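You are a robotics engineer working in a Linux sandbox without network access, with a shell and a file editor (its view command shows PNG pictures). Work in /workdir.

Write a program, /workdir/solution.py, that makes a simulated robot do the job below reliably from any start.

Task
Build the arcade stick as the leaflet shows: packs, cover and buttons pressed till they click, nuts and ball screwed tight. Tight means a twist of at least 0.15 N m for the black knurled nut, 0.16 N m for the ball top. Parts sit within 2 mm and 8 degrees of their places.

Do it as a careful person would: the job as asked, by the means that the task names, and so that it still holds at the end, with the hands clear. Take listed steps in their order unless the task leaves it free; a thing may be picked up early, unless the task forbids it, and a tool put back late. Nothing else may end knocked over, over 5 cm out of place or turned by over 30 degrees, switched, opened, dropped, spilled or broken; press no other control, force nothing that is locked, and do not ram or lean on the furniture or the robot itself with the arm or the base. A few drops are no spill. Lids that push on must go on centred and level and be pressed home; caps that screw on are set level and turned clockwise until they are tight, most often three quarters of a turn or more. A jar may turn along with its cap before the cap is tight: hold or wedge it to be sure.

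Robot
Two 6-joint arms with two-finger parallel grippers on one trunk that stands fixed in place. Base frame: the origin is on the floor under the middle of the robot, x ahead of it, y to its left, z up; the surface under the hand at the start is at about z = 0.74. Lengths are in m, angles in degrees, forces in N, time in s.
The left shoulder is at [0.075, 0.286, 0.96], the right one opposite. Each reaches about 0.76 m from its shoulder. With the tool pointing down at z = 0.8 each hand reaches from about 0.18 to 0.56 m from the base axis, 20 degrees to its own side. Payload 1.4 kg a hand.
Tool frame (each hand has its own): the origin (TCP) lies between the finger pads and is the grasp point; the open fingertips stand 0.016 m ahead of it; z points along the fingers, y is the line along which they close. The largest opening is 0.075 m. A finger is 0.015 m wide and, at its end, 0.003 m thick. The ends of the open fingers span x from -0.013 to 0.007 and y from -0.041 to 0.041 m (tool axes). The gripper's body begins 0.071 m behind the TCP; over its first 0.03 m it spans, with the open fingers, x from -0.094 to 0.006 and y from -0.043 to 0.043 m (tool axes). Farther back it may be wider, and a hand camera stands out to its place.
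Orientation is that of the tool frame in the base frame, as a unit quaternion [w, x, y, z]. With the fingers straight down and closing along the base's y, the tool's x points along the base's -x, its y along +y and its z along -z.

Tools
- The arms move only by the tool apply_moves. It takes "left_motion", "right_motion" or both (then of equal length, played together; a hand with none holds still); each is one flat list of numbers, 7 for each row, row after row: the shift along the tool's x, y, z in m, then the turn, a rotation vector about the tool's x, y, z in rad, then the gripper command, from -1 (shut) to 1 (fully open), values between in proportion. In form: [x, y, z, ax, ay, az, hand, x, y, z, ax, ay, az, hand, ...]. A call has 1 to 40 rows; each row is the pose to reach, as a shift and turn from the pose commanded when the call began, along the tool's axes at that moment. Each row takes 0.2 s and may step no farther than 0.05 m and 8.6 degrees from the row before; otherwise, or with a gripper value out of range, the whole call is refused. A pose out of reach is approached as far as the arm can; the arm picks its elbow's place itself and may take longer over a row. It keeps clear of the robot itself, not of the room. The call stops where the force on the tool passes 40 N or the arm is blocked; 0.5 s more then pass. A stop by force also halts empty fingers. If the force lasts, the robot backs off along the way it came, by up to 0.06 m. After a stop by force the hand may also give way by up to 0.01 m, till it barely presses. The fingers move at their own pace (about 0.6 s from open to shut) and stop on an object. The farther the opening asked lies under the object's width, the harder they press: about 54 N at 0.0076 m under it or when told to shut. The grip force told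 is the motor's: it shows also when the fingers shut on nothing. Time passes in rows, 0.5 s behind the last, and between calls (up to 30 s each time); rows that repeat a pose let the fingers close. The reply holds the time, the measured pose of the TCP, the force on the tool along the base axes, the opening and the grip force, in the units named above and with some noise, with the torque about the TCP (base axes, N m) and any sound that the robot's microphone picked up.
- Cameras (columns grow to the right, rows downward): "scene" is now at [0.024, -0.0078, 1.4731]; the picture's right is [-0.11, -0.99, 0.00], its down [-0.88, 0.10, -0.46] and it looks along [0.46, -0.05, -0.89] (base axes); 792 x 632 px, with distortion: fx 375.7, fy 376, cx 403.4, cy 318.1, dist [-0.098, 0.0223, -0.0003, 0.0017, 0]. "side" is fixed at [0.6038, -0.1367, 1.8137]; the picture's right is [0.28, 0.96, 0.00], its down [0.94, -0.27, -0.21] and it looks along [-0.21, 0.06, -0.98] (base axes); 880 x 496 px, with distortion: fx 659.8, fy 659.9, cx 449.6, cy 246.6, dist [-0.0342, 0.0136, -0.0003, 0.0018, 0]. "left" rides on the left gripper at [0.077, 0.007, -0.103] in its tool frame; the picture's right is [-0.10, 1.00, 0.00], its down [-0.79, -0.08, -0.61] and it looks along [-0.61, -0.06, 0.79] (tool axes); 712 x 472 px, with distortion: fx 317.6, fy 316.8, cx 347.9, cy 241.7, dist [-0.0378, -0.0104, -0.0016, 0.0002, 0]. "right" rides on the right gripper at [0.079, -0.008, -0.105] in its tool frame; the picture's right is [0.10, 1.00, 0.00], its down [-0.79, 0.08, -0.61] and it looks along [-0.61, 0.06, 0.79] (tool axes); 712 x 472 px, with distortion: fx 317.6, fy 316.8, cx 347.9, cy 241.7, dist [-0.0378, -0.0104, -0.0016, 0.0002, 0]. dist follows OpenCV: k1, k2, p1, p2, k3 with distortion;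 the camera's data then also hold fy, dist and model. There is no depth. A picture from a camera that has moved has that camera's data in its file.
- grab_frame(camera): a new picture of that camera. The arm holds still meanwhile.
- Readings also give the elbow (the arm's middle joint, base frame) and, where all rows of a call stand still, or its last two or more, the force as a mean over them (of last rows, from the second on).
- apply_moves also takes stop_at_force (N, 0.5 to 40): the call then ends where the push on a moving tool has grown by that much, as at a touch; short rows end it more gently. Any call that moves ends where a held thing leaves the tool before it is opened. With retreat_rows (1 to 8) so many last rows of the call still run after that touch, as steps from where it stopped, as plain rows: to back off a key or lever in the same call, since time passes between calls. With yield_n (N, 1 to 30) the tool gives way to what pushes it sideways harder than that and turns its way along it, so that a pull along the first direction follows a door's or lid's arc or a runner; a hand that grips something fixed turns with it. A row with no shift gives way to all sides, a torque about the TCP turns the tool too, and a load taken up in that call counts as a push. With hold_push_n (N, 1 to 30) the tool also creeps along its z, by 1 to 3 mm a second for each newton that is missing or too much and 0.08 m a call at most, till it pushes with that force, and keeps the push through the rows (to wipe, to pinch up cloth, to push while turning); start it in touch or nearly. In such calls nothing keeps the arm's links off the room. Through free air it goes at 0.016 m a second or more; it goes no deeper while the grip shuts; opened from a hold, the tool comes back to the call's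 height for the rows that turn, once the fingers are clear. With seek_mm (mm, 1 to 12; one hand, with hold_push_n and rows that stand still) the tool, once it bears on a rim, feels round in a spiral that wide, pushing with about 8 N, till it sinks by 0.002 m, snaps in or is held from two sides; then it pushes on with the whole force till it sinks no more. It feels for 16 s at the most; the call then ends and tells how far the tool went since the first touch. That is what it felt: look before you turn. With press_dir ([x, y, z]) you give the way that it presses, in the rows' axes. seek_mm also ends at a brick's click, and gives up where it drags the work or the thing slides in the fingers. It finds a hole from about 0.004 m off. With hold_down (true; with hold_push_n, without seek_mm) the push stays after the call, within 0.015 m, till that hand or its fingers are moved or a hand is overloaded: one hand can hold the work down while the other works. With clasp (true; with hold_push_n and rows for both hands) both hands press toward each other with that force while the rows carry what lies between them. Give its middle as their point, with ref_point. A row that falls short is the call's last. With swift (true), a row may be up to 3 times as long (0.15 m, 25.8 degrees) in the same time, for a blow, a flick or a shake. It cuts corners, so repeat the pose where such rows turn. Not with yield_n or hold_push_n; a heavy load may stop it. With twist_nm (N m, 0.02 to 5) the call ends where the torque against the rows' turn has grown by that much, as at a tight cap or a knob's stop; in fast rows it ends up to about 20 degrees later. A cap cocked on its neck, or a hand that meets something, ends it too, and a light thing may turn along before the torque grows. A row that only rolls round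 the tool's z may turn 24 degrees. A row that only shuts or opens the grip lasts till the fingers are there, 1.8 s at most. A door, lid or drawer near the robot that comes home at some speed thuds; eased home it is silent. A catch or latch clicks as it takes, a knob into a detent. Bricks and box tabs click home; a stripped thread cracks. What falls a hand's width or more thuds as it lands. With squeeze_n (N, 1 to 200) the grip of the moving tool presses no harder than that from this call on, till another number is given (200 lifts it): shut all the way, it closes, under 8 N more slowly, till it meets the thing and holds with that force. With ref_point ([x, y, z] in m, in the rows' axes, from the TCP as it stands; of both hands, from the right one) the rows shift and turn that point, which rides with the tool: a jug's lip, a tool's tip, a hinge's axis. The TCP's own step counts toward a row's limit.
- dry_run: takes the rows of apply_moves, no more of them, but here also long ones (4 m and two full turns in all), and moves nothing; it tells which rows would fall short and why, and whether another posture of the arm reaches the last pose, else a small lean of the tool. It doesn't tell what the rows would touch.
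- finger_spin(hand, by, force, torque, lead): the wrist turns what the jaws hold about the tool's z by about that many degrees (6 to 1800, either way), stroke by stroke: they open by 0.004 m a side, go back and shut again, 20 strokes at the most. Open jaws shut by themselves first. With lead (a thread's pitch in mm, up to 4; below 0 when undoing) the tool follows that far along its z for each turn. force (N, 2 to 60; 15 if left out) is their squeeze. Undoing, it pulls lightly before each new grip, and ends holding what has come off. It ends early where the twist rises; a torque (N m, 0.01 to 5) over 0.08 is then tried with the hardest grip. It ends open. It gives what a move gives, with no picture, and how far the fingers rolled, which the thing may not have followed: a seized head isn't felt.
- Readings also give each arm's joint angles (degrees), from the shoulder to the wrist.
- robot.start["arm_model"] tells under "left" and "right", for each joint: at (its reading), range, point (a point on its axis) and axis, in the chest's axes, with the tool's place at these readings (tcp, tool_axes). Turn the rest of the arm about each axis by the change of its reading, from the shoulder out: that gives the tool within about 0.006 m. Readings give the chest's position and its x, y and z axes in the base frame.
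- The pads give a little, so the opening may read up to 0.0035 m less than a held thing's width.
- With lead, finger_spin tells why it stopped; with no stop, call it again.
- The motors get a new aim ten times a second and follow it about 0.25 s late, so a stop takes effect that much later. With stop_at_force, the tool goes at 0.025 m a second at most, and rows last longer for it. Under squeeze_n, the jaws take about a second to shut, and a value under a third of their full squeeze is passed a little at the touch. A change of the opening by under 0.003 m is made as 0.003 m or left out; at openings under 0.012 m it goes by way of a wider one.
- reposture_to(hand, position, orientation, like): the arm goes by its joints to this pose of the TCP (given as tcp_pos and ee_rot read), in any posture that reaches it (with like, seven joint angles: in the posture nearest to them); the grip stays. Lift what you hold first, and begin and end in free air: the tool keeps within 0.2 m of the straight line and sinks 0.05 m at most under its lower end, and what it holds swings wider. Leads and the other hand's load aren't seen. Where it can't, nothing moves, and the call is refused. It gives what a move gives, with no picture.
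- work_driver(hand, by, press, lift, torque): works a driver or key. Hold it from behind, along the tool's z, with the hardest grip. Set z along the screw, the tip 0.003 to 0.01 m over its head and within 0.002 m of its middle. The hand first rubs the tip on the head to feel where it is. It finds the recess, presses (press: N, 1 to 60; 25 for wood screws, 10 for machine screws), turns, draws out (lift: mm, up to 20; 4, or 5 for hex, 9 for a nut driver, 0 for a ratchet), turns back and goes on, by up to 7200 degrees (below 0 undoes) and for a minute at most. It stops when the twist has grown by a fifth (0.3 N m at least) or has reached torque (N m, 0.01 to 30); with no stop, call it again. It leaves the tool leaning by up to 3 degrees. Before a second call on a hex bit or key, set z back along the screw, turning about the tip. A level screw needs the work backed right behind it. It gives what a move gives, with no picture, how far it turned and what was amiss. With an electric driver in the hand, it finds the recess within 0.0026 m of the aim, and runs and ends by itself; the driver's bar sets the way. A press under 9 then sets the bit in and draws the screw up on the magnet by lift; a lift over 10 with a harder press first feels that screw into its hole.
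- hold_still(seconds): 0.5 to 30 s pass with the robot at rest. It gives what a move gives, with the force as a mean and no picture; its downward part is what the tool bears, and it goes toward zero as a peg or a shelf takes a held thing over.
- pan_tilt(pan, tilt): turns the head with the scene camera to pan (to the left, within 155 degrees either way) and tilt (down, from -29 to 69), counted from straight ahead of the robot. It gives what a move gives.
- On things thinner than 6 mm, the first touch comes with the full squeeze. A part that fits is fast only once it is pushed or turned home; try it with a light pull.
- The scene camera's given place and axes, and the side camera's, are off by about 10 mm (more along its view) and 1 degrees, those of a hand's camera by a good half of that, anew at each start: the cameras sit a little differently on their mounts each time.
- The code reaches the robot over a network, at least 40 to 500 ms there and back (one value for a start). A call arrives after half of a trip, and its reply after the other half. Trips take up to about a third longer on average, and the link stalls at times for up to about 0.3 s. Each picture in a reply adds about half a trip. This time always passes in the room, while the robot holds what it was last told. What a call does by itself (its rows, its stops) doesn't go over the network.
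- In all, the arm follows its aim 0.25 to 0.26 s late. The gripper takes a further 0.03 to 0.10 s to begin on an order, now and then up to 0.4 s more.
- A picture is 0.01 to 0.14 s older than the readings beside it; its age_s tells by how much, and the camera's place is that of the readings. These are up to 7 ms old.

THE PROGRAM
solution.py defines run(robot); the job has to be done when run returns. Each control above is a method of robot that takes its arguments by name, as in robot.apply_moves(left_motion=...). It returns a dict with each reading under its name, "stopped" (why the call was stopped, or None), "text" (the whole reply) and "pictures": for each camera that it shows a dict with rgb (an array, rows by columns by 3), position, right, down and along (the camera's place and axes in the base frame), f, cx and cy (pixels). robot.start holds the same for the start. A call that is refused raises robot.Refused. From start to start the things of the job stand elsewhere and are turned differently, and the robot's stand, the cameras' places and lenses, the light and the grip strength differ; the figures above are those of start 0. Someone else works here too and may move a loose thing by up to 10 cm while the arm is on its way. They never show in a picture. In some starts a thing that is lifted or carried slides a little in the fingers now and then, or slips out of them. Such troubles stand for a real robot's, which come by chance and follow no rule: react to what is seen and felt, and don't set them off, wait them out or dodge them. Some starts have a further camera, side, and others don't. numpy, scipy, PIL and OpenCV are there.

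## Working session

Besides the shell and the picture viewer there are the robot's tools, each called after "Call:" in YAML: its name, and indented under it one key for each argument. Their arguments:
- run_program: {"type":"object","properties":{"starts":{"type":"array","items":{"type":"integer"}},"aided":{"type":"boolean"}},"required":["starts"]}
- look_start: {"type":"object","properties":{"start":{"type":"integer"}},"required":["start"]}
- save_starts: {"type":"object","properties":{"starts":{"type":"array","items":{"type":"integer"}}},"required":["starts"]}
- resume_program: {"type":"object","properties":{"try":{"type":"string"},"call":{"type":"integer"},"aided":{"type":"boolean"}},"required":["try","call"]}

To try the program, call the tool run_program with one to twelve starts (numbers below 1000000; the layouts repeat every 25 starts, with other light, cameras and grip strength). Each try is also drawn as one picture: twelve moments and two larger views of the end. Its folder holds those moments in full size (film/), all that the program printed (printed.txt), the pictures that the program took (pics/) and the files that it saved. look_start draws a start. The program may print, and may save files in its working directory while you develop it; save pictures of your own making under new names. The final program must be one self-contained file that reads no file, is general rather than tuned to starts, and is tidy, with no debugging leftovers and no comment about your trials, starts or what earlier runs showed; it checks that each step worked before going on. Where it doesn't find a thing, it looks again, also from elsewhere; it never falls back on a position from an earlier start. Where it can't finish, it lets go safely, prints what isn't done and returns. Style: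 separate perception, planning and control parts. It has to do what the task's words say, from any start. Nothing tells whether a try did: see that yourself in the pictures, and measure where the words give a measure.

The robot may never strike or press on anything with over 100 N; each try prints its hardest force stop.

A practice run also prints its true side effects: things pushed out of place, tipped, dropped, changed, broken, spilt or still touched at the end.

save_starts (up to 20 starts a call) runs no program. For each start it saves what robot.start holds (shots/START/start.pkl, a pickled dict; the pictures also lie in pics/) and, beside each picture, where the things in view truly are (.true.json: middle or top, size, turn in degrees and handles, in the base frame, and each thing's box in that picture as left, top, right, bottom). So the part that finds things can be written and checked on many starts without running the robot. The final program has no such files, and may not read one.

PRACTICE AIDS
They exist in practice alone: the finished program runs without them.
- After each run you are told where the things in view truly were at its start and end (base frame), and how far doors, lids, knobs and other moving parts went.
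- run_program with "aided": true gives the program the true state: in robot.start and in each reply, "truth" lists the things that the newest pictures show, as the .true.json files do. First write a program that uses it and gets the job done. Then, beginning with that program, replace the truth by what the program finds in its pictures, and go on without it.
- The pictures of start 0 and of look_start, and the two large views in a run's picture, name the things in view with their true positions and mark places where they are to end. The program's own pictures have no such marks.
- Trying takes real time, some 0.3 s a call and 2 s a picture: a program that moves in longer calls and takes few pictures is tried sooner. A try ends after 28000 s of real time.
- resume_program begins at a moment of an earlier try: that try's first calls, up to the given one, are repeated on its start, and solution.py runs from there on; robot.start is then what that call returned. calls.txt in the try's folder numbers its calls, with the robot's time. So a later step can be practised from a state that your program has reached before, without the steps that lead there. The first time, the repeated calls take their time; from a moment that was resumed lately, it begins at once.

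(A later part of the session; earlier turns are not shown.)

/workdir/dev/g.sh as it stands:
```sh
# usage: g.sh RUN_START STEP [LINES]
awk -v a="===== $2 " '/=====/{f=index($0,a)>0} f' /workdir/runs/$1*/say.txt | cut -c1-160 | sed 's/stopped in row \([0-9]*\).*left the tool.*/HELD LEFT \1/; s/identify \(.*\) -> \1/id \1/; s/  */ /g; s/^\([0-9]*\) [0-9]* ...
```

```bash
cd /workdir; bash dev/g.sh 023_start408 2 120 | cut -c1-200
```

```text
108 ===== 2 bay cover cpu 24
112 id bay cover views 1 rivals 0 score 1.10 tilt 2 slant 24 [ 0.49 -0.75 -0.31] [387.59 238.71 754.69]
114 id bay cover views 2 rivals 0 score 0.93 tilt 1 slant 33 [-0.58 0.09 1.04] [387. 238.8 755.73]
114 id dust washer views 1 rivals 0 score 1.02 tilt 0 slant 44 [4.7 0.34 0.19] [474.97 184.8 757.89]
114 take bay cover left cost 7.7 lean 29 width 0.042 rough False
117 id bay cover views 3 rivals 0 score 0.98 tilt 1 slant 10 [-0.03 0.51 0.34] [386.98 239.31 756.07]
118 at grasp [ 0. 0.32 -0.95 -0.03 -0.04 0.07]
119 gripped 0.0407 57.1 0.042
121 held bay cover evidence 0.73 0.85 0.84 support 0.89 49 [-0.32 0.03 0.93 0.04 -0.37 -0.09]
121 hover cost 5.8 lean 32
122 >> apply_moves HELD LEFT 9
122 MISHAP the left arm was stopped: HELD LEFT 9
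125 ===== 2 bay cover cpu 26
134 id bay cover views 1 rivals 0 score 0.74 tilt 3 slant 40 [ 36.4 -31.86 -49.72] [604.31 74.42 755.28]
136 id bay cover views 1 rivals 0 score 0.72 tilt 1 slant 36 [ 31.33 -1.74 -50. ] [599.24 104.54 755. ]
136 id lever unit views 1 rivals 0 score 1.31 tilt 1 slant 46 [ 1.13 0.56 -0.39] [603.09 194.28 782.11]
139 id bay cover views 1 rivals 0 score 0.53 tilt 0 slant 50 [-46.41 35.81 -49.96] [521.5 142.1 755.04]
142 case [542.9 -72.43 806.83] support 0.88
144 id bay cover views 1 rivals 0 score 0.72 tilt 1 slant 23 [-6.6 0.85 0.32] [485.67 200.42 755.32]
146 id bay cover views 1 rivals 0 score 0.88 tilt 13 slant 33 [-7.85 0.19 1.98] [484.41 199.77 756.98]
148 id bay cover views 2 rivals 0 score 1.12 tilt 13 slant 39 [0.58 0.87 1.64] [484.99 200.64 758.61]
148 take bay cover left cost 8.9 lean 20 width 0.042 rough False
151 id bay cover views 3 rivals 0 score 0.73 tilt 12 slant 11 [ 0.37 -0.86 0.65] [485.36 199.78 759.26]
152 at grasp [-1.04 0.13 -0.23 -0.01 0.21 0.13]
153 gripped 0.0409 57.1 0.042
155 held bay cover evidence 0.58 0.69 0.69 support 0.72 55 [ 0.67 -0. -0.31 -0.34 -0.45 -0.23]
155 hover cost 7.3 lean 27
158 held bay cover evidence 0.65 0.69 0.84 support 0.72 55 [-0.72 -0.04 -0.69 -0.05 2.57 -0.32]
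159 lowered to 6.0 [-0.95 -4.07 9.33 -0.17 -0.37 -0.45] [3.2, -0.9, 2.6]
160 lowered to -2.0 [ 1.49 -4.47 10.09 -1.12 -0.76 -0.49] [-1.1, 1.3, 2.9]
161 hover cost 7.3 lean 25
164 held bay cover evidence 0.67 0.85 0.78 support 0.89 55 [ 0.66 0.08 0.72 -0.43 -2.5 0.11]
165 lowered to 6.0 [ 1.16 -2.26 11.91 -0.58 -0.73 -0.1 ] [2.6, -0.4, 4.1]
166 hover cost 7.2 lean 28
169 held bay cover evidence 0.59 0.68 0.82 support 0.86 49 [ 3.55 -0.32 -2.46 -0.16 -1.13 0.09]
169 MISHAP the bay cover has slid in the fingers 
171 ===== 2 bay cover cpu 31
171 set down [401.29 -0.32 801.42] cost 0.0 lean 0 tilt 24
182 case [547.45 -68.4 806.06] support 0.86
186 id bay cover views 1 rivals 0 score 0.93 tilt 1 slant 26 [ 0.31 -0.82 -0.02] [382.11 -8.82 754.98]
189 id bay cover views 2 rivals 0 score 1.01 tilt 0 slant 32 [-0.38 0.32 -0.25] [381.73 -8.51 754.73]
190 take bay cover left cost 7.7 lean 30 width 0.042 rough False
193 id bay cover views 3 rivals 0 score 0.87 tilt 1 slant 5 [0.43 0.34 0.69] [382.16 -8.17 755.42]
193 id knurled nut views 1 rivals 0 score 1.52 tilt 0 slant 35 [ 1.35 0.58 -0.06] [379.6 103.79 754.94]
194 at grasp [-0.5 -2.14 1.81 -0.36 -0.07 -0.31]
196 at grasp [ 0.97 -0.43 0.66 -0.03 -0.17 -0.1 ]
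197 gripped 0.0409 57.4 0.042
199 held bay cover evidence 0.44 0.76 0.76 support 0.79 55 [ 0.72 -0.25 0.9 0.37 0.2 -0.6 ]
199 hover cost 7.1 lean 31
202 held bay cover evidence 0.80 0.81 0.82 support 0.85 55 [ 0.63 0. -0.13 -0. -1.14 -0.03]
203 lowered to 6.0 [-0.29 -2.92 12.86 -0.98 -0.56 -0.26] [2.5, -0.6, 1.1]
204 hover cost 7.0 lean 32
207 held bay cover evidence 0.83 0.83 0.83 support 0.87 55 [ 0.11 -0.04 -0.11 -0.06 -0.23 0.08]
208 lowered to 6.0 [ 0.17 -1.6 13.22 -1.05 -0.17 -0.35] [4.9, 0.3, 2.1]
209 hover cost 7.0 lean 32
212 held bay cover evidence 0.82 0.81 0.83 support 0.84 55 [ 0.09 0.02 -0.04 0. -0.22 0.04]
213 lowered to 6.0 [-0.83 -2.39 13.08 -0.73 -0.33 -0.28] [-0.6, 0.8, 2.4]
214 MISHAP the bay cover did not go in 
216 ===== 2 bay cover cpu 37
216 set down [409.36 256.11 769.29] cost 14.7 lean 31 tilt 0
227 id bay cover views 1 rivals 0 score 1.29 tilt 1 slant 24 [ 0.79 -0.53 -2.48] [407.61 227.22 755.21]
227 id knurled nut views 1 rivals 0 score 1.43 tilt 0 slant 39 [1.01 1.43 0.03] [482.02 234.22 755.03]
229 id bay cover views 2 rivals 0 score 0.87 tilt 1 slant 32 [-0.56 -0.15 0.86] [407.05 227.08 756.06]
229 take bay cover left cost 7.9 lean 30 width 0.042 rough False
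232 id bay cover views 1 rivals 0 score 0.75 tilt 1 slant 27 [ 16.85 -62.12 -0.52] [423.9 164.96 755.55]
232 MISHAP the bay cover is no longer where it was 
234 ===== 2 bay cover cpu 39
240 id bay cover views 1 rivals 0 score 1.02 tilt 1 slant 28 [ 18.17 -62.05 -1.17] [425.22 165.03 754.9 ]
242 id bay cover views 2 rivals 0 score 1.06 tilt 1 slant 29 [-1.07 -7.54 -0.11] [424.16 157.48 754.79]
242 take bay cover left cost 8.0 lean 22 width 0.042 rough False
245 id bay cover views 3 rivals 0 score 0.96 tilt 0 slant 4 [ 0.73 -0.13 1.5 ] [424.88 157.35 756.28]
246 at grasp [ 1.1 0.57 -0.01 0.03 -0.24 -0.1 ]
247 gripped 0.0409 56.7 0.042
249 held bay cover evidence 0.40 0.81 0.81 support 0.85 55 [-1.2 0.07 0.72 0.13 -0.97 -0.12]
249 hover cost 7.3 lean 28
252 held bay cover evidence 0.85 0.87 0.87 support 0.91 55 [ 0.07 -0.08 0.12 0.11 -0.47 0.07]
253 lowered to 6.0 [ 0.19 -4.32 11.82 -0.52 -0.67 -0.47] [2.9, -0.8, 4.5]
254 hover cost 7.3 lean 28
257 held bay cover evidence 0.77 0.81 0.81 support 0.85 55 [ 0.28 0. 0.16 -0.07 -0.94 0.07]
258 lowered to 6.0 [-1.75 -2.03 11.65 -0.45 -0.2 -0.44] [-0.2, 1.2, 1.3]
259 hover cost 7.3 lean 29
262 held bay cover evidence 0.66 0.68 0.68 support 0.68 55 [ 0.01 0.04 0.01 0.02 0.01 -0.03]
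263 lowered to 6.0 [-0.36 -0.72 3.45 0.14 -0.15 -0.13] [3.7, -1.3, 1.2]
264 lowered to -2.0 [ 0.06 -1.23 2.77 -0.38 -0.2 -0.21] [-4.1, 2.2, 1.9]
267 press right lean 38
272 >> apply_moves stopped in row 6 (right hand): the arm was blocked (hand on something outside); the commanded pose is now the measured one 
274 press right lean 38
280 >> apply_moves stopped in row 6 (right hand): the arm was blocked (hand on something outside); the commanded pose is now the measured one 
285 id bay cover views 1 rivals 0 score 0.92 tilt 0 slant 47 [0.29 1.75 0.19] [606.55 10.59 805.19]
288 id bay cover views 2 rivals 0 score 1.10 tilt 1 slant 45 [ 0.01 -2.13 0.43] [606.57 8.46 805.62]
288 MISHAP the bay cover is not home on its seat 
288 GAVE UP carry_out
```

```bash
cd /workdir; wc -l src/*; cat src/j_control.py
```

```text
   141 src/a_geometry.py
    74 src/b_arm.py
   145 src/c_shapes.py
   225 src/d_things.py
   209 src/e_pictures.py
   149 src/f_calibration.py
   153 src/g_world.py
   403 src/h_parts.py
   392 src/i_planning.py
   345 src/j_control.py
   189 src/k_scout.py
   229 src/l_job.py
  2654 total
# ======================================================================================================================
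# Control
# ======================================================================================================================

STIFFNESS = np.array([80, 80, 80, 10, 10, 10]) * DEG
FRICTION = np.array([0.27, 0.9, 0.58, 0.66, 0.58, 0.38])
SAG = np.array([0.0, 0.15, 0.08, 0.06, 0.0, 0.02])
BACKLASH = 0.14
ROW_SHIFT, ROW_TURN, SWIFT_TURN, ROWS_PER_CALL = 0.048, 8.4, 20.0, 40
SHAKE = np.array([1, -1, 1, 1, 1, 1]) * FRICTION
FULL_SQUEEZE, GENTLE_SQUEEZE, MOST_PUSH, LIGHT_PULL = 200, 14, 31, 5.5
FREE_AIR = 0.93


def shaken(postures, first, last):
    """Aims that swing round the postures by some times the joints' friction, so that the joints don't stick."""
    swings = np.linspace(first, last, len(postures)) * (-1) ** np.arange(len(postures))
    return postures - SAG + swings[:, None] * SHAKE


def settling(posture):
    """Aims that bring the joints to rest right on a posture."""
    return [*shaken(np.tile(posture, (10, 1)), 1.9, 0.7), posture - SAG]


class Mishap(Exception):
    """Something did not go as planned, and the step has to be taken up again."""


class OutOfReach(Mishap):
    """No hand can get to where it would have to be."""


class Arm:
    """Drives one arm by its joints. They are soft and they stick, so where they are differs from their aim."""

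    def __init__(self, robot, hand):
        self.robot, self.hand, self.clicks, self.trouble = robot, hand, 0, None
        self.read(robot.start)
        self.aim, self.aim_known, self.opening_aim, self.travel = self.joints, False, FULL_OPENING, np.zeros(6)

    def read(self, reply):
        """Takes the joint angles, and makes them finer by the tool's pose, which is told with more digits."""
        rough = np.delete(reply[f"{self.hand}_joint angles"], 2)
        rotation = Rotation.from_quat(np.roll(reply[f"{self.hand}_ee_rot"], -1)).as_matrix()
        miss = offset_of(pose(rotation, reply[f"{self.hand}_tcp_pos"]), chain(self.hand, rough)[0])
        weights = np.repeat([1 / 3e-5, 1 / 6e-4], 3)
        slopes = np.vstack([jacobian(self.hand, rough) * DEG * weights[:, None], np.eye(6) / 0.03])
        self.joints = rough + np.linalg.lstsq(slopes, np.r_[miss * weights, np.zeros(6)], rcond=None)[0]
        self.opening, self.force = reply[f"{self.hand}_gripper_width"], reply[f"{self.hand}_wrist_force"]
        self.reply = reply  # dev
        self.clicks += any(line.startswith("heard") and ("snap" in line or "click" in line)
                           for line in reply.get("text", "").splitlines())

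    def rows(self, aims, openings, most_turn):
        """The aims with their openings, in steps that are short enough for a row."""
        rows = [np.r_[self.aim, self.opening_aim]]
        for aim, opening in zip(aims, openings):
            for count in itertools.count(1):
                steps = np.linspace(rows[-1][:6], aim, count + 1)
                tools = chain(self.hand, steps)[0]
                shifts, turns = gap(tools[:-1], tools[1:])
                if shifts.max() < ROW_SHIFT and max(turns.max(), 2 * abs(steps[1, 2] - steps[0, 2])) < most_turn:
                    break
            rows += [np.r_[step, np.clip(opening, 0, FULL_OPENING)] for step in steps[1:]]
        return np.array(rows[1:])

    def play(self, aims, opening=None, **options):
        """Goes through the aims with one opening, or with one for each; tells whether it got to the end."""
        if not np.isfinite(aims).all():
            raise Mishap(f"a pose is out of the {self.hand} arm's reach")
        openings = np.broadcast_to(self.opening_aim if opening is None else opening, len(aims))
        rows = self.rows(aims, openings, SWIFT_TURN if options.get("swift") else ROW_TURN)
        for chunk in np.split(rows, range(ROWS_PER_CALL, len(rows), ROWS_PER_CALL)):
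            steps = untwist(inverse(chain(self.hand, self.aim)[0]) @ chain(self.hand, chunk[:, :6])[0])
            motion, joints = np.c_[steps, 2 * chunk[:, 6] / FULL_OPENING - 1].ravel().tolist(), self.joints
            reply = self.robot.apply_moves(**{f"{self.hand}_motion": motion}, **options)
            self.read(reply)
            note("play", hand=self.hand, aims=chunk, joints=self.joints, options=options, text=self.reply["text"], stopped=self.reply["stopped"])  # dev
            self.aim, self.opening_aim = chunk[-1, :6], chunk[-1, 6]
            self.trouble = reply["stopped"] or "out of reach" * ("out of reach" in reply["text"])
            if self.trouble:
                self.aim, self.aim_known = self.joints, False
                return False
            for aim in chunk[:, :6]:
                joints, before = np.clip(joints, aim - FRICTION, aim + FRICTION), joints
                self.travel = np.clip(self.travel + (joints - before) / BACKLASH, -1, 1)
        return True

    def follow(self, aims, opening=None, **options):
        if not self.play(aims, opening, **options):
            raise Mishap(f"the {self.hand} arm was stopped: {self.trouble}")

    def find_aim(self):
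        """Aims at where the arm is. Rows build on the last aim, so that small errors add up; this command does not."""
        posture = np.clip(self.joints, JOINT_LIMITS[:, 0] + 1, JOINT_LIMITS[:, 1] - 1)
        tool = chain(self.hand, posture)[0]
        quaternion = np.roll(Rotation.from_matrix(tool[:3, :3]).as_quat(), 1)
        try:
            self.read(self.robot.reposture_to(hand=self.hand, position=place_of(tool).tolist(),
                                              orientation=quaternion.tolist(), like=np.insert(posture, 2, 0).tolist()))
        except self.robot.Refused as refusal:
            say("REFUSED", refusal)  # dev
            return
        note("find_aim", hand=self.hand, aims=posture[None], joints=self.joints, text=self.reply["text"], stopped=self.reply["stopped"])  # dev
        self.aim, self.aim_known = posture, True

    def lead(self, postures):
        """The aims that pull the joints through the postures against their friction."""
        steps = np.diff(np.vstack([self.joints, postures]), axis=0)
        heading, aims = np.zeros(6), []
        for posture, step in zip(postures, steps):
            heading = np.clip(heading + step / 0.3, -1, 1)
            aims.append(posture - SAG + FRICTION * heading)
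        return np.array(aims)

    def bearing(self, posture, force):
        """The aim at which the tool, held up at `posture`, pushes down with a force."""
        return posture - force * jacobian(self.hand, posture)[2] / STIFFNESS


class Hand:
    """An arm with its camera and its calibration: it moves the fingers to where they truly are to be."""

    def __init__(self, robot, name, world):
        self.robot, self.name, self.world = robot, name, world
        self.arm = Arm(robot, name)
        picture, tool = Picture(robot.start["pictures"][name]), chain(name, self.arm.joints)[0]
        self.calibration = Calibration(name, inverse(tool) @ picture.told)
        self.calibration.add_fingers(picture, fit_fingers(picture, tool, self.arm.opening))
        self.planner = Planner(world, self.calibration)
        self.correction = np.eye(4)
        self.part, self.in_hand, self.surety, self.width = None, np.eye(4), 0.0, 0.0

    @property
    def tool(self):
        return self.correction @ self.calibration.tool(self.arm.joints, self.arm.travel)

    @property
    def load(self):
        """The pose of the held part."""
        return self.tool @ self.in_hand

    def joints_at(self, tools):
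        return self.calibration.joints(inverse(self.correction) @ tools) - self.calibration.terms[12:18] * self.arm.travel

    def spheres(self, opening=0.0):
        spheres = hand_spheres(max(self.arm.opening, opening))
        if self.part is None:
            return spheres
        load = part_spheres(self.part.kind)
        return np.vstack([spheres, np.c_[carry(self.in_hand, load[:, :3]), load[:, 3]]])

    def hulls(self):
        return [carry(self.tool, hull) for hull in hand_hulls(self.arm.opening)]

    def look(self, case_in_doubt=False):
        """A picture with its camera's true pose. What it shows of the case also improves the calibration, unless the
        case turns out to have been pushed."""
        arm, calibration, world = self.arm, self.calibration, self.world
        picture = Picture(self.robot.grab_frame(camera=self.name)["pictures"][self.name])
        self.correction = np.eye(4)
        picture.camera = self.tool @ calibration.mount()
        picture.free = picture.without(self.hulls(), 3)
        if self.part is not None:
            self.part.frame = self.load
        free = picture.without(world.hulls(unchecked=False, sunken=True), 4)
        fit = fit_case(picture, free, world.case) if len(calibration.sightings) > 2 else None
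        if fit is None and len(calibration.sightings) < 6:
            fit = fit_case(picture, free, search_case(picture, free, world.case, 0.06, range(-6, 7, 3), (-0.015, 0, 0.015)))
        elif case_in_doubt:
            fit = fit_case(picture, picture.free, search_case(picture, picture.free, world.case, 0.06, range(-20, 21, 2)))
            pushed = fit and pushed_case(fit, world.case)
            if pushed is not None:
                world.move_case(pushed)
        predicted = picture.camera  # dev
        if fit is not None:
            camera, covariance = camera_from_case(picture, fit, world.case)
            calibration.add_camera(arm.joints, arm.travel, camera, covariance)
            expected = self.tool @ calibration.mount()
            picture.camera = nudged(expected, POSE_NOISE @ np.linalg.solve(POSE_NOISE + covariance, offset_of(camera, expected)))
            self.correction = picture.camera @ inverse(expected)
        picture.tool = self.tool
        note("look", picture=picture, hand=self.name, joints=arm.joints, travel=arm.travel, predicted=predicted, opening=arm.opening, seen=fit and (camera, covariance, fit.support, fit.count))  # dev
        return picture

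    # Moves ------------------------------------------------------------------------------------------------------------

    def go_by_joints(self, goal, opening=None):
        """A free move, over whatever lies between; it pauses at the corners so as not to cut them."""
        if not np.isfinite(goal).all():
            raise Mishap(f"a pose is out of the {self.name} arm's reach")
        if not self.arm.aim_known:
            self.arm.find_aim()
        self.correction = np.eye(4)
        self.world.raised_hands.pop(self.name, None)
        corners = self.planner.path(self.arm.joints, goal, self.spheres(opening or 0), self.part)
        self.arm.follow(np.repeat(corners, 2, 0), opening, swift=self.part is None)

    def go(self, tool, opening=None):
        self.go_by_joints(self.calibration.joints(tool), opening)

    def approach(self, tool, height, opening=None):
        """A free move to that high over a pose, ready for fine work."""
        self.go_by_joints(self.planner.raised(self.calibration.joints(tool), height), opening)
        self.arm.find_aim()

    def is_parked(self):
        return abs(self.arm.joints - PARKED).max() < 5

    def park(self):
        if not self.is_parked():
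            self.go_by_joints(PARKED)

    def glide(self, *goals, opening=None, step=7 * MM, settle=False):
        """A slow move in straight lines."""
        tools = [self.tool]
        for goal in goals:
            distance, angle = gap(tools[-1], goal)
            count = int(max(distance / step, angle / 5)) + 1
            tools += list(between(tools[-1], goal, np.arange(1, count + 1) / count))
        postures = self.joints_at(np.array(tools[1:]))
        aims = self.arm.lead(postures)
        self.arm.follow([*aims[:-1], *settling(postures[-1])] if settle else aims, opening)

    def come_down(self, tool, height, opening):
        """Comes down to a pose from that high over it, and makes sure that the fingers have got there."""
        for goals in ([moved(tool, height * Z), tool], [tool], [tool]):
            self.glide(*goals, opening=opening, settle=True)
            miss = offset_of(self.tool, tool)[:3]
            say("at grasp", offset_of(self.tool, tool) / PU)  # dev
            if abs(miss[2]) < 1.5 * MM and norm(miss[:2]) < 2.5 * MM or norm(miss) > 8 * MM:
                break
            self.arm.find_aim()
        if max(norm(miss[:2]), miss[2], -miss[2] / 2) > 4 * MM:
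            raise Mishap(f"something is in the way of the {self.name} hand")

    def rising(self, height):
        lifts = np.linspace(0, height, int(height / 0.012) + 2)[1:]
        return self.arm.lead(np.array([self.planner.raised(self.arm.joints, lift) for lift in lifts]))

    def rise(self, height=HOVER):
        self.arm.follow(self.rising(height))

    def grip(self, opening, **options):
        self.arm.play([self.arm.aim], opening, **options)

    # Handling a part --------------------------------------------------------------------------------------------------

    def pick(self, part, grasp):
        """Comes down from over a part, shuts on it, and lifts it."""
        self.come_down(grasp.tool, 0.8 * HOVER, grasp.opening)
        in_hand = inverse(grasp.tool) @ part.frame
        in_hand = moved(in_hand, (carry(inverse(self.tool), place_of(part.frame)) - place_of(in_hand)) * [1, 0, 1])
        self.grip(0, squeeze_n=GENTLE_SQUEEZE if grasp.is_rough else FULL_SQUEEZE)
        say("gripped", self.arm.opening, self.arm.reply[self.name + "_grasp_force"], grasp.width)  # dev
        self.in_hand, self.surety, self.width, part.views = in_hand, 0.0, grasp.width, []
        if grasp.is_rough:
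            self.width = max(self.arm.opening + 1.5 * MM, 9 * MM)
        if not self.has_width():
            self.grip(grasp.opening)
            raise Mishap(f"the fingers missed the {part.kind.name}")
        self.part, part.state = part, "held"
        self.rise()

    def has_width(self):
        return -4.5 * MM < self.arm.opening - self.width < 2.5 * MM

    def check_hold(self):
        """Looks at how the part sits between the fingers; tells whether that is much as it was thought to."""
        if not self.has_width():
            raise Mishap(f"the {self.part.kind.name} has left the fingers")
        before = self.in_hand
        self.in_hand, self.surety = fit_held(self.look(), self.part.kind, before, self.surety)
        distance, angle = gap(before, self.in_hand)
        return distance < 3 * MM and angle < 5

    def let_go(self, state, frame):
        part, self.part = self.part, None
        part.state, part.frame = state, frame
        self.grip(self.width + 2 * RELEASE_GAP)

    def lower(self, frame, top, bottom):
        """Shakes the held part down from one height over `frame` to another, so that it finds its way in."""
        postures = self.joints_at(moved(frame, np.outer(np.linspace(top, bottom, 16), Z)) @ inverse(self.in_hand))
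        self.arm.follow([postures[0], *shaken(np.vstack([postures[:1]] * 4 + [postures]), 1.6, 1.6),
                         postures[-1] + 0.5 * FRICTION * np.sign(postures[-1] - postures[0])])

    def push(self, least, clicks):
        """Pushes down harder and harder till the arm has heard more than so many clicks, and eases off."""
        arm, touch = self.arm, self.arm.joints
        start = self.tool  # dev
        for force in [*np.arange(least, MOST_PUSH - 2, 5), MOST_PUSH]:
            if arm.clicks > clicks or not arm.play(np.linspace(arm.aim, arm.bearing(touch, force), 4)[1:]):
                break
            say("push", force, offset_of(self.tool, start) / PU, arm.reply[self.name + "_wrist_force"])  # dev
        arm.play(np.linspace(arm.aim, (touch + arm.joints) / 2, 5)[1:])

    def is_held_down(self):
        """Tries whether the held part is fast: pulls a little farther each time, till the hand rises or feels the pull."""
        arm, start, height = self.arm, self.arm.joints, self.tool[2, 3]
        arm.play(self.rising(10 * MM))
        for _ in range(4):
            if self.tool[2, 3] < height + 7 * MM and arm.force[2] > -LIGHT_PULL:
                arm.play([self.planner.raised(arm.aim, 4 * MM)])
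        fast = self.tool[2, 3] < height + 7 * MM
        say("pull", (self.tool[2, 3] - height) / MM, self.arm.reply[self.name + "_wrist_force"])  # dev
        if fast:
            arm.play(np.linspace(arm.aim, start, 3)[1:])
        return fast

    def wind(self, tools):
        """Turns the held part through the poses under a light push."""
        self.arm.play([self.arm.bearing(aim, 3) for aim in self.arm.lead(self.joints_at(tools))])

    def stroke(self, tools, thread):
        """Goes back through the poses with the fingers open, shuts them, and turns.

        Gives the angle that the fingers turned, and whether the part withstood the twist.
        """
        arm, self.width = self.arm, thread.width * MM
        arm.find_aim()
        postures = self.joints_at(tools[np.linspace(0, len(tools) - 1, len(tools) // 4 + 2).round().astype(int)])
        back = postures[norm(postures - arm.joints).argmin()::-1]
        going, turning = np.split(arm.lead(np.vstack([back, postures[[0, 0]], postures])), [len(back) + 3])
        arm.follow([arm.aim, *going], [self.width + 2 * STROKE_GAP] * len(going) + [0], swift=True, squeeze_n=thread.squeeze)
        if not self.has_width():
            raise Mishap("the fingers missed what they were to turn")
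        start = offset_of(self.tool, tools[0])[:3] / MM  # dev
        through = arm.play(turning, swift=True, twist_nm=thread.twist)
        angle = STROKE_STEP * gap(tools, self.tool)[1].argmin()
        say("stroke", angle, through, "lag", arm.aim - arm.joints, arm.reply[self.name + "_ft_torque"], arm.reply[self.name + "_wrist_force"], arm.opening, start, offset_of(self.tool, tools[-1])[:3] / MM)  # dev
        return angle, not through

    def recover(self):
        """Gets clear after a mishap. A part that is no longer between the fingers will have to be looked for."""
        if self.part is not None:
            self.grip(0, squeeze_n=FULL_SQUEEZE)
            if not self.has_width():
                self.part.frame = self.load
                self.world.lose(self.part)
                self.part = None
        if self.part is None:
            self.grip(self.arm.opening + 2 * RELEASE_GAP)
        self.arm.play(self.rising(np.clip(FREE_AIR - self.tool[2, 3], 0, 0.045)))
```

```bash
cd /workdir; cat src/l_job.py
```

```text
# ======================================================================================================================
# The job: building
# ======================================================================================================================

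ATTEMPTS = 10
NUDGES = np.array([(1, 0, 0), (-1, 0, 0), (0, 1, 0), (0, -1, 0)]) * 0.8 * MM
SEATED_WITHIN = 2.5 * MM
LEAST_SURETY = 0.25


class Builder:
    def __init__(self, robot):
        self.robot, self.world = robot, World()
        self.crew = Crew(robot, self.world)
        self.scout = Scout(robot, self.world, self.crew)
        self.mounted, self.tries, self.nudges, self.is_upset = {}, Counter(), itertools.cycle(NUDGES), False

    def route(self, part, step):
        return Route(self.world, self.crew.planners, part, step)

    # Getting a part into the hand -------------------------------------------------------------------------------------

    def take(self, part, route):
        """Hovers over the part and looks at it afresh till the grasp stands; gives the hand that took it, and the grasp."""
        kind, grasp = part.kind, route.grasp()
        for _ in range(4):
            if grasp is None:
                break
            hand = self.crew.use(grasp.hand)
            say("take", kind.name, grasp.hand, "cost %.1f" % grasp.cost, "lean %.0f" % angle_between(axis_of(grasp.tool), -Z), "width", grasp.width, "rough", grasp.is_rough)  # dev
            hand.approach(grasp.tool, HOVER, grasp.opening)
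            planned, before = grasp, part.frame
            if not self.scout.is_still_there(hand.look(), part):
                raise Mishap(f"the {kind.name} is no longer where it was")
            grasp = planned.following(kind, before, part.frame) or route.grasp(favoured=planned)
            if grasp is not None and planned.is_like(grasp.hand, grasp.tool):
                self.world.failed_grasps.append(grasp)
                hand.pick(part, grasp)
                self.world.failed_grasps.clear()
                return hand, grasp
        part.setbacks += 1
        raise Mishap(f"no hand can take the {kind.name}")

    def set_down(self, hand, route):
        choice = route.to_station(hand.name, inverse(hand.in_hand), hand.width)
        if not np.isfinite(choice.cost):
            choice = route.to_mat(hand.name, hand.spheres(hand.width + 2 * RELEASE_GAP))
        if not np.isfinite(choice.cost):
            raise Mishap(f"there is no room to set the {hand.part.kind.name} down")
        say("set down", place_of(choice.tool) / MM, "cost %.1f" % choice.cost, "lean %.0f" % angle_between(axis_of(choice.tool), -Z), "tilt %.0f" % angle_between(axis_of(choice.tool @ hand.in_hand), Z))  # dev
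        hand.approach(choice.tool, 0.025)
        hand.glide(moved(choice.tool, -3 * MM * Z), step=4 * MM)
        hand.let_go("loose", hand.load)
        hand.rise()

    def empty_hands(self):
        hand = self.crew.holder()
        if hand is not None:
            self.crew.use(hand.name)
            self.set_down(hand, self.route(hand.part, next(step for step in LEAFLET_STEPS if step.kind is hand.part.kind)))

    def fetch(self, step):
        """Gets a part for the step into a hand that can put it on its seat, if need be by way of the mat."""
        for _ in range(5):
            part = self.scout.locate(step.kind, self.world.case @ step.seat)
            route = self.route(part, step)
            hand, grasp = self.take(part, route)
            hand.check_hold()
            if not grasp.is_rough and (self.scout.show(hand) if step.kind is BALL else hand.surety > LEAST_SURETY):
                held = hand.name, inverse(hand.in_hand), hand.width
                cost = route.to_seat(*held).cost
                if cost < REGRASP_COST or cost < route.to_station(*held).cost:
                    return hand, route
            self.set_down(hand, route)
        raise Mishap(f"the {step.kind.name} could not be turned the right way")

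    # Putting it on its seat -------------------------------------------------------------------------------------------

    def hover(self, hand, route, step):
        """Brings the part over its seat and sees how it sits in the fingers; gives the pose that it is to come down to."""
        for _ in range(3):
            choice = route.to_seat(hand.name, inverse(hand.in_hand), hand.width)
            if not np.isfinite(choice.cost):
                break
            frame = moved(choice.tool @ hand.in_hand, -step.let_go * Z)
            say("hover", "cost %.1f" % choice.cost, "lean %.0f" % angle_between(axis_of(choice.tool), -Z))  # dev
            hand.approach(choice.tool, step.entry - step.let_go + 0.016)
            if hand.check_hold():
                return frame
        raise Mishap(f"the {step.kind.name} has slid in the fingers")

    def insert(self, hand, step, frame):
        """Lowers the held part into its seat; tells whether it went in."""
        fastening, heights, clicks = step.fastening, step.stages(), hand.arm.clicks
        for top, bottom in zip(heights, heights[1:]):
            hand.lower(frame, top, bottom)
            height = offset_of(hand.load, frame)[2]
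            say("lowered", "to %.1f" % (bottom / MM), offset_of(hand.load, frame) / PU, hand.arm.reply[hand.name + "_wrist_force"])  # dev
            if height > bottom + 3.5 * MM:
                break
        if height > step.caught or not hand.has_width():
            return False
        if isinstance(fastening, Thread):
            hand.wind(hand.planner.first_stroke(hand.part, moved(frame, step.let_go * Z), hand.in_hand, hand.width + 2 * RELEASE_GAP))
            return hand.is_held_down()
        if isinstance(fastening, Snap) and fastening.while_held:
            hand.push(fastening.force, clicks)
            return hand.arm.clicks > clicks
        return True

    def mount(self, step):
        hand, route = self.fetch(step)
        part, clicks = hand.part, hand.arm.clicks
        for nudge in (np.zeros(3), np.zeros(3), next(self.nudges)):
            frame = self.hover(hand, route, step)
            if self.insert(hand, step, moved(frame, nudge)):
                self.mounted[step], part.turned = part, 0.0
                hand.let_go("mounted", self.world.case @ step.seat)
                part.is_fast = isinstance(step.fastening, Snap) and hand.arm.clicks > clicks
                hand.rise(HOVER + step.entry / 2)
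                return
            hand.rise(step.entry + 0.016 - offset_of(hand.load, frame)[2])
        raise Mishap(f"the {step.kind.name} did not go in")

    def unmount(self, step):
        part = self.mounted.pop(step)
        part.state, part.is_fast = "loose", False
        self.scout.inspect(part)

    # Making it fast ---------------------------------------------------------------------------------------------------

    def press(self, part, step):
        """Presses on the part with the shut fingertips till it clicks."""
        hand, tool = self.crew.best(lambda hand: hand.planner.pressing_pose(part, hand.arm.joints), f"press the {part.kind.name}")
        clicks = hand.arm.clicks
        say("press", hand.name, "lean %.0f" % angle_between(axis_of(tool), -Z))  # dev
        hand.approach(tool, step.let_go + 12 * MM, 0)
        hand.glide(moved(tool, (step.let_go + 7 * MM) * Z), settle=True)
        hand.glide(moved(tool, (step.let_go - 9 * MM) * Z), step=4 * MM)
        hand.push(step.fastening.force, clicks)
        part.is_fast = hand.arm.clicks > clicks
        hand.rise()

    def screw(self, part, thread):
        """Turns the part down its thread, stroke by stroke, till it has withstood the twist again and again."""
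        hand, tools = self.crew.best(lambda hand: hand.planner.best_stroke(part, thread), f"turn the {part.kind.name}")
        opening, stops = thread.width * MM + 2 * STROKE_GAP, 0
        say("screw", hand.name, "sweep", STROKE_STEP * (len(tools) - 1), "lean %.0f" % angle_between(axis_of(tools[0]), -Z))  # dev
        hand.approach(tools[0], 0.045, opening)
        hand.look()
        hand.come_down(tools[0], 0.025, opening)
        while not part.is_fast and part.turned < 2 * thread.length:
            angle, withstood = hand.stroke(tools, thread)
            part.turned, stops = part.turned + angle, stops + 1 if withstood else 0
            part.is_fast = stops >= (2 if part.turned > 0.8 * thread.length else 5)
            watch(hand, part)  # dev
        hand.grip(opening)
        hand.rise(0.045)
        self.scout.check_case()

    def is_seated(self, part, within=SEATED_WITHIN):
        """Looks whether the part lies on its seat, and from elsewhere if that is not plain."""
        eyes = []
        for _ in range(3):
            picture = self.scout.face(place_of(part.frame), CLOSE_VIEW + 0.015, 45, eyes, part).look()
            eyes.append(picture.eye)
            if height_on_seat(picture, part) < within:
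                return True
        return False

    # The steps --------------------------------------------------------------------------------------------------------

    def take_stock(self, step):
        """Finds out how things stand after a mishap."""
        self.empty_hands()
        self.scout.check_case()
        if step in self.mounted and not self.is_seated(self.mounted[step], step.caught):
            self.unmount(step)
        if self.tries[step] % 3 == 0:
            self.scout.find_parts_afresh()

    def carry_out(self, step):
        """Does one step of the leaflet, or what is left of it after a mishap."""
        self.tries[step] += 1
        if self.tries[step] > 1:
            self.take_stock(step)
        if step not in self.mounted:
            self.mount(step)
        part = self.mounted[step]
        if isinstance(step.fastening, Thread):
            self.screw(part, step.fastening)
        for _ in range(2):
            if isinstance(step.fastening, Snap) and not part.is_fast:
                self.press(part, step)
        if not (part.is_fast if isinstance(step.fastening, Snap) else self.is_seated(part)):
            self.unmount(step)
            raise Mishap(f"the {part.kind.name} is not home on its seat")
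        if step.fastening and not part.is_fast:
            print(f"not sure: the {part.kind.name} is down on its seat, but the fingers slip before it feels tight")

    def persist(self, action, *arguments):
        """Takes an action up again after each mishap; tells whether it got done."""
        for _ in range(ATTEMPTS):
            try:
                if self.is_upset:
                    self.is_upset = False
                    self.crew.recover()
                action(*arguments)
                return True
            except (Mishap, self.robot.Refused, ValueError) as mishap:
                print(f"mishap: {mishap}")
                say("MISHAP", mishap, traceback.format_exc() if isinstance(mishap, ValueError) else "")  # dev
                self.is_upset = True
        return False

    def build(self):
        steps = list(LEAFLET_STEPS)
        if self.persist(self.scout.survey):
            while steps and self.persist(self.carry_out, steps[0]):
                steps.pop(0)
        self.persist(self.empty_hands)
        self.persist(self.crew.park)
        print("not done: " + ", ".join(step.kind.name for step in steps) if steps else "The arcade stick is built.")


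def run(robot):
    Builder(robot).build()
```

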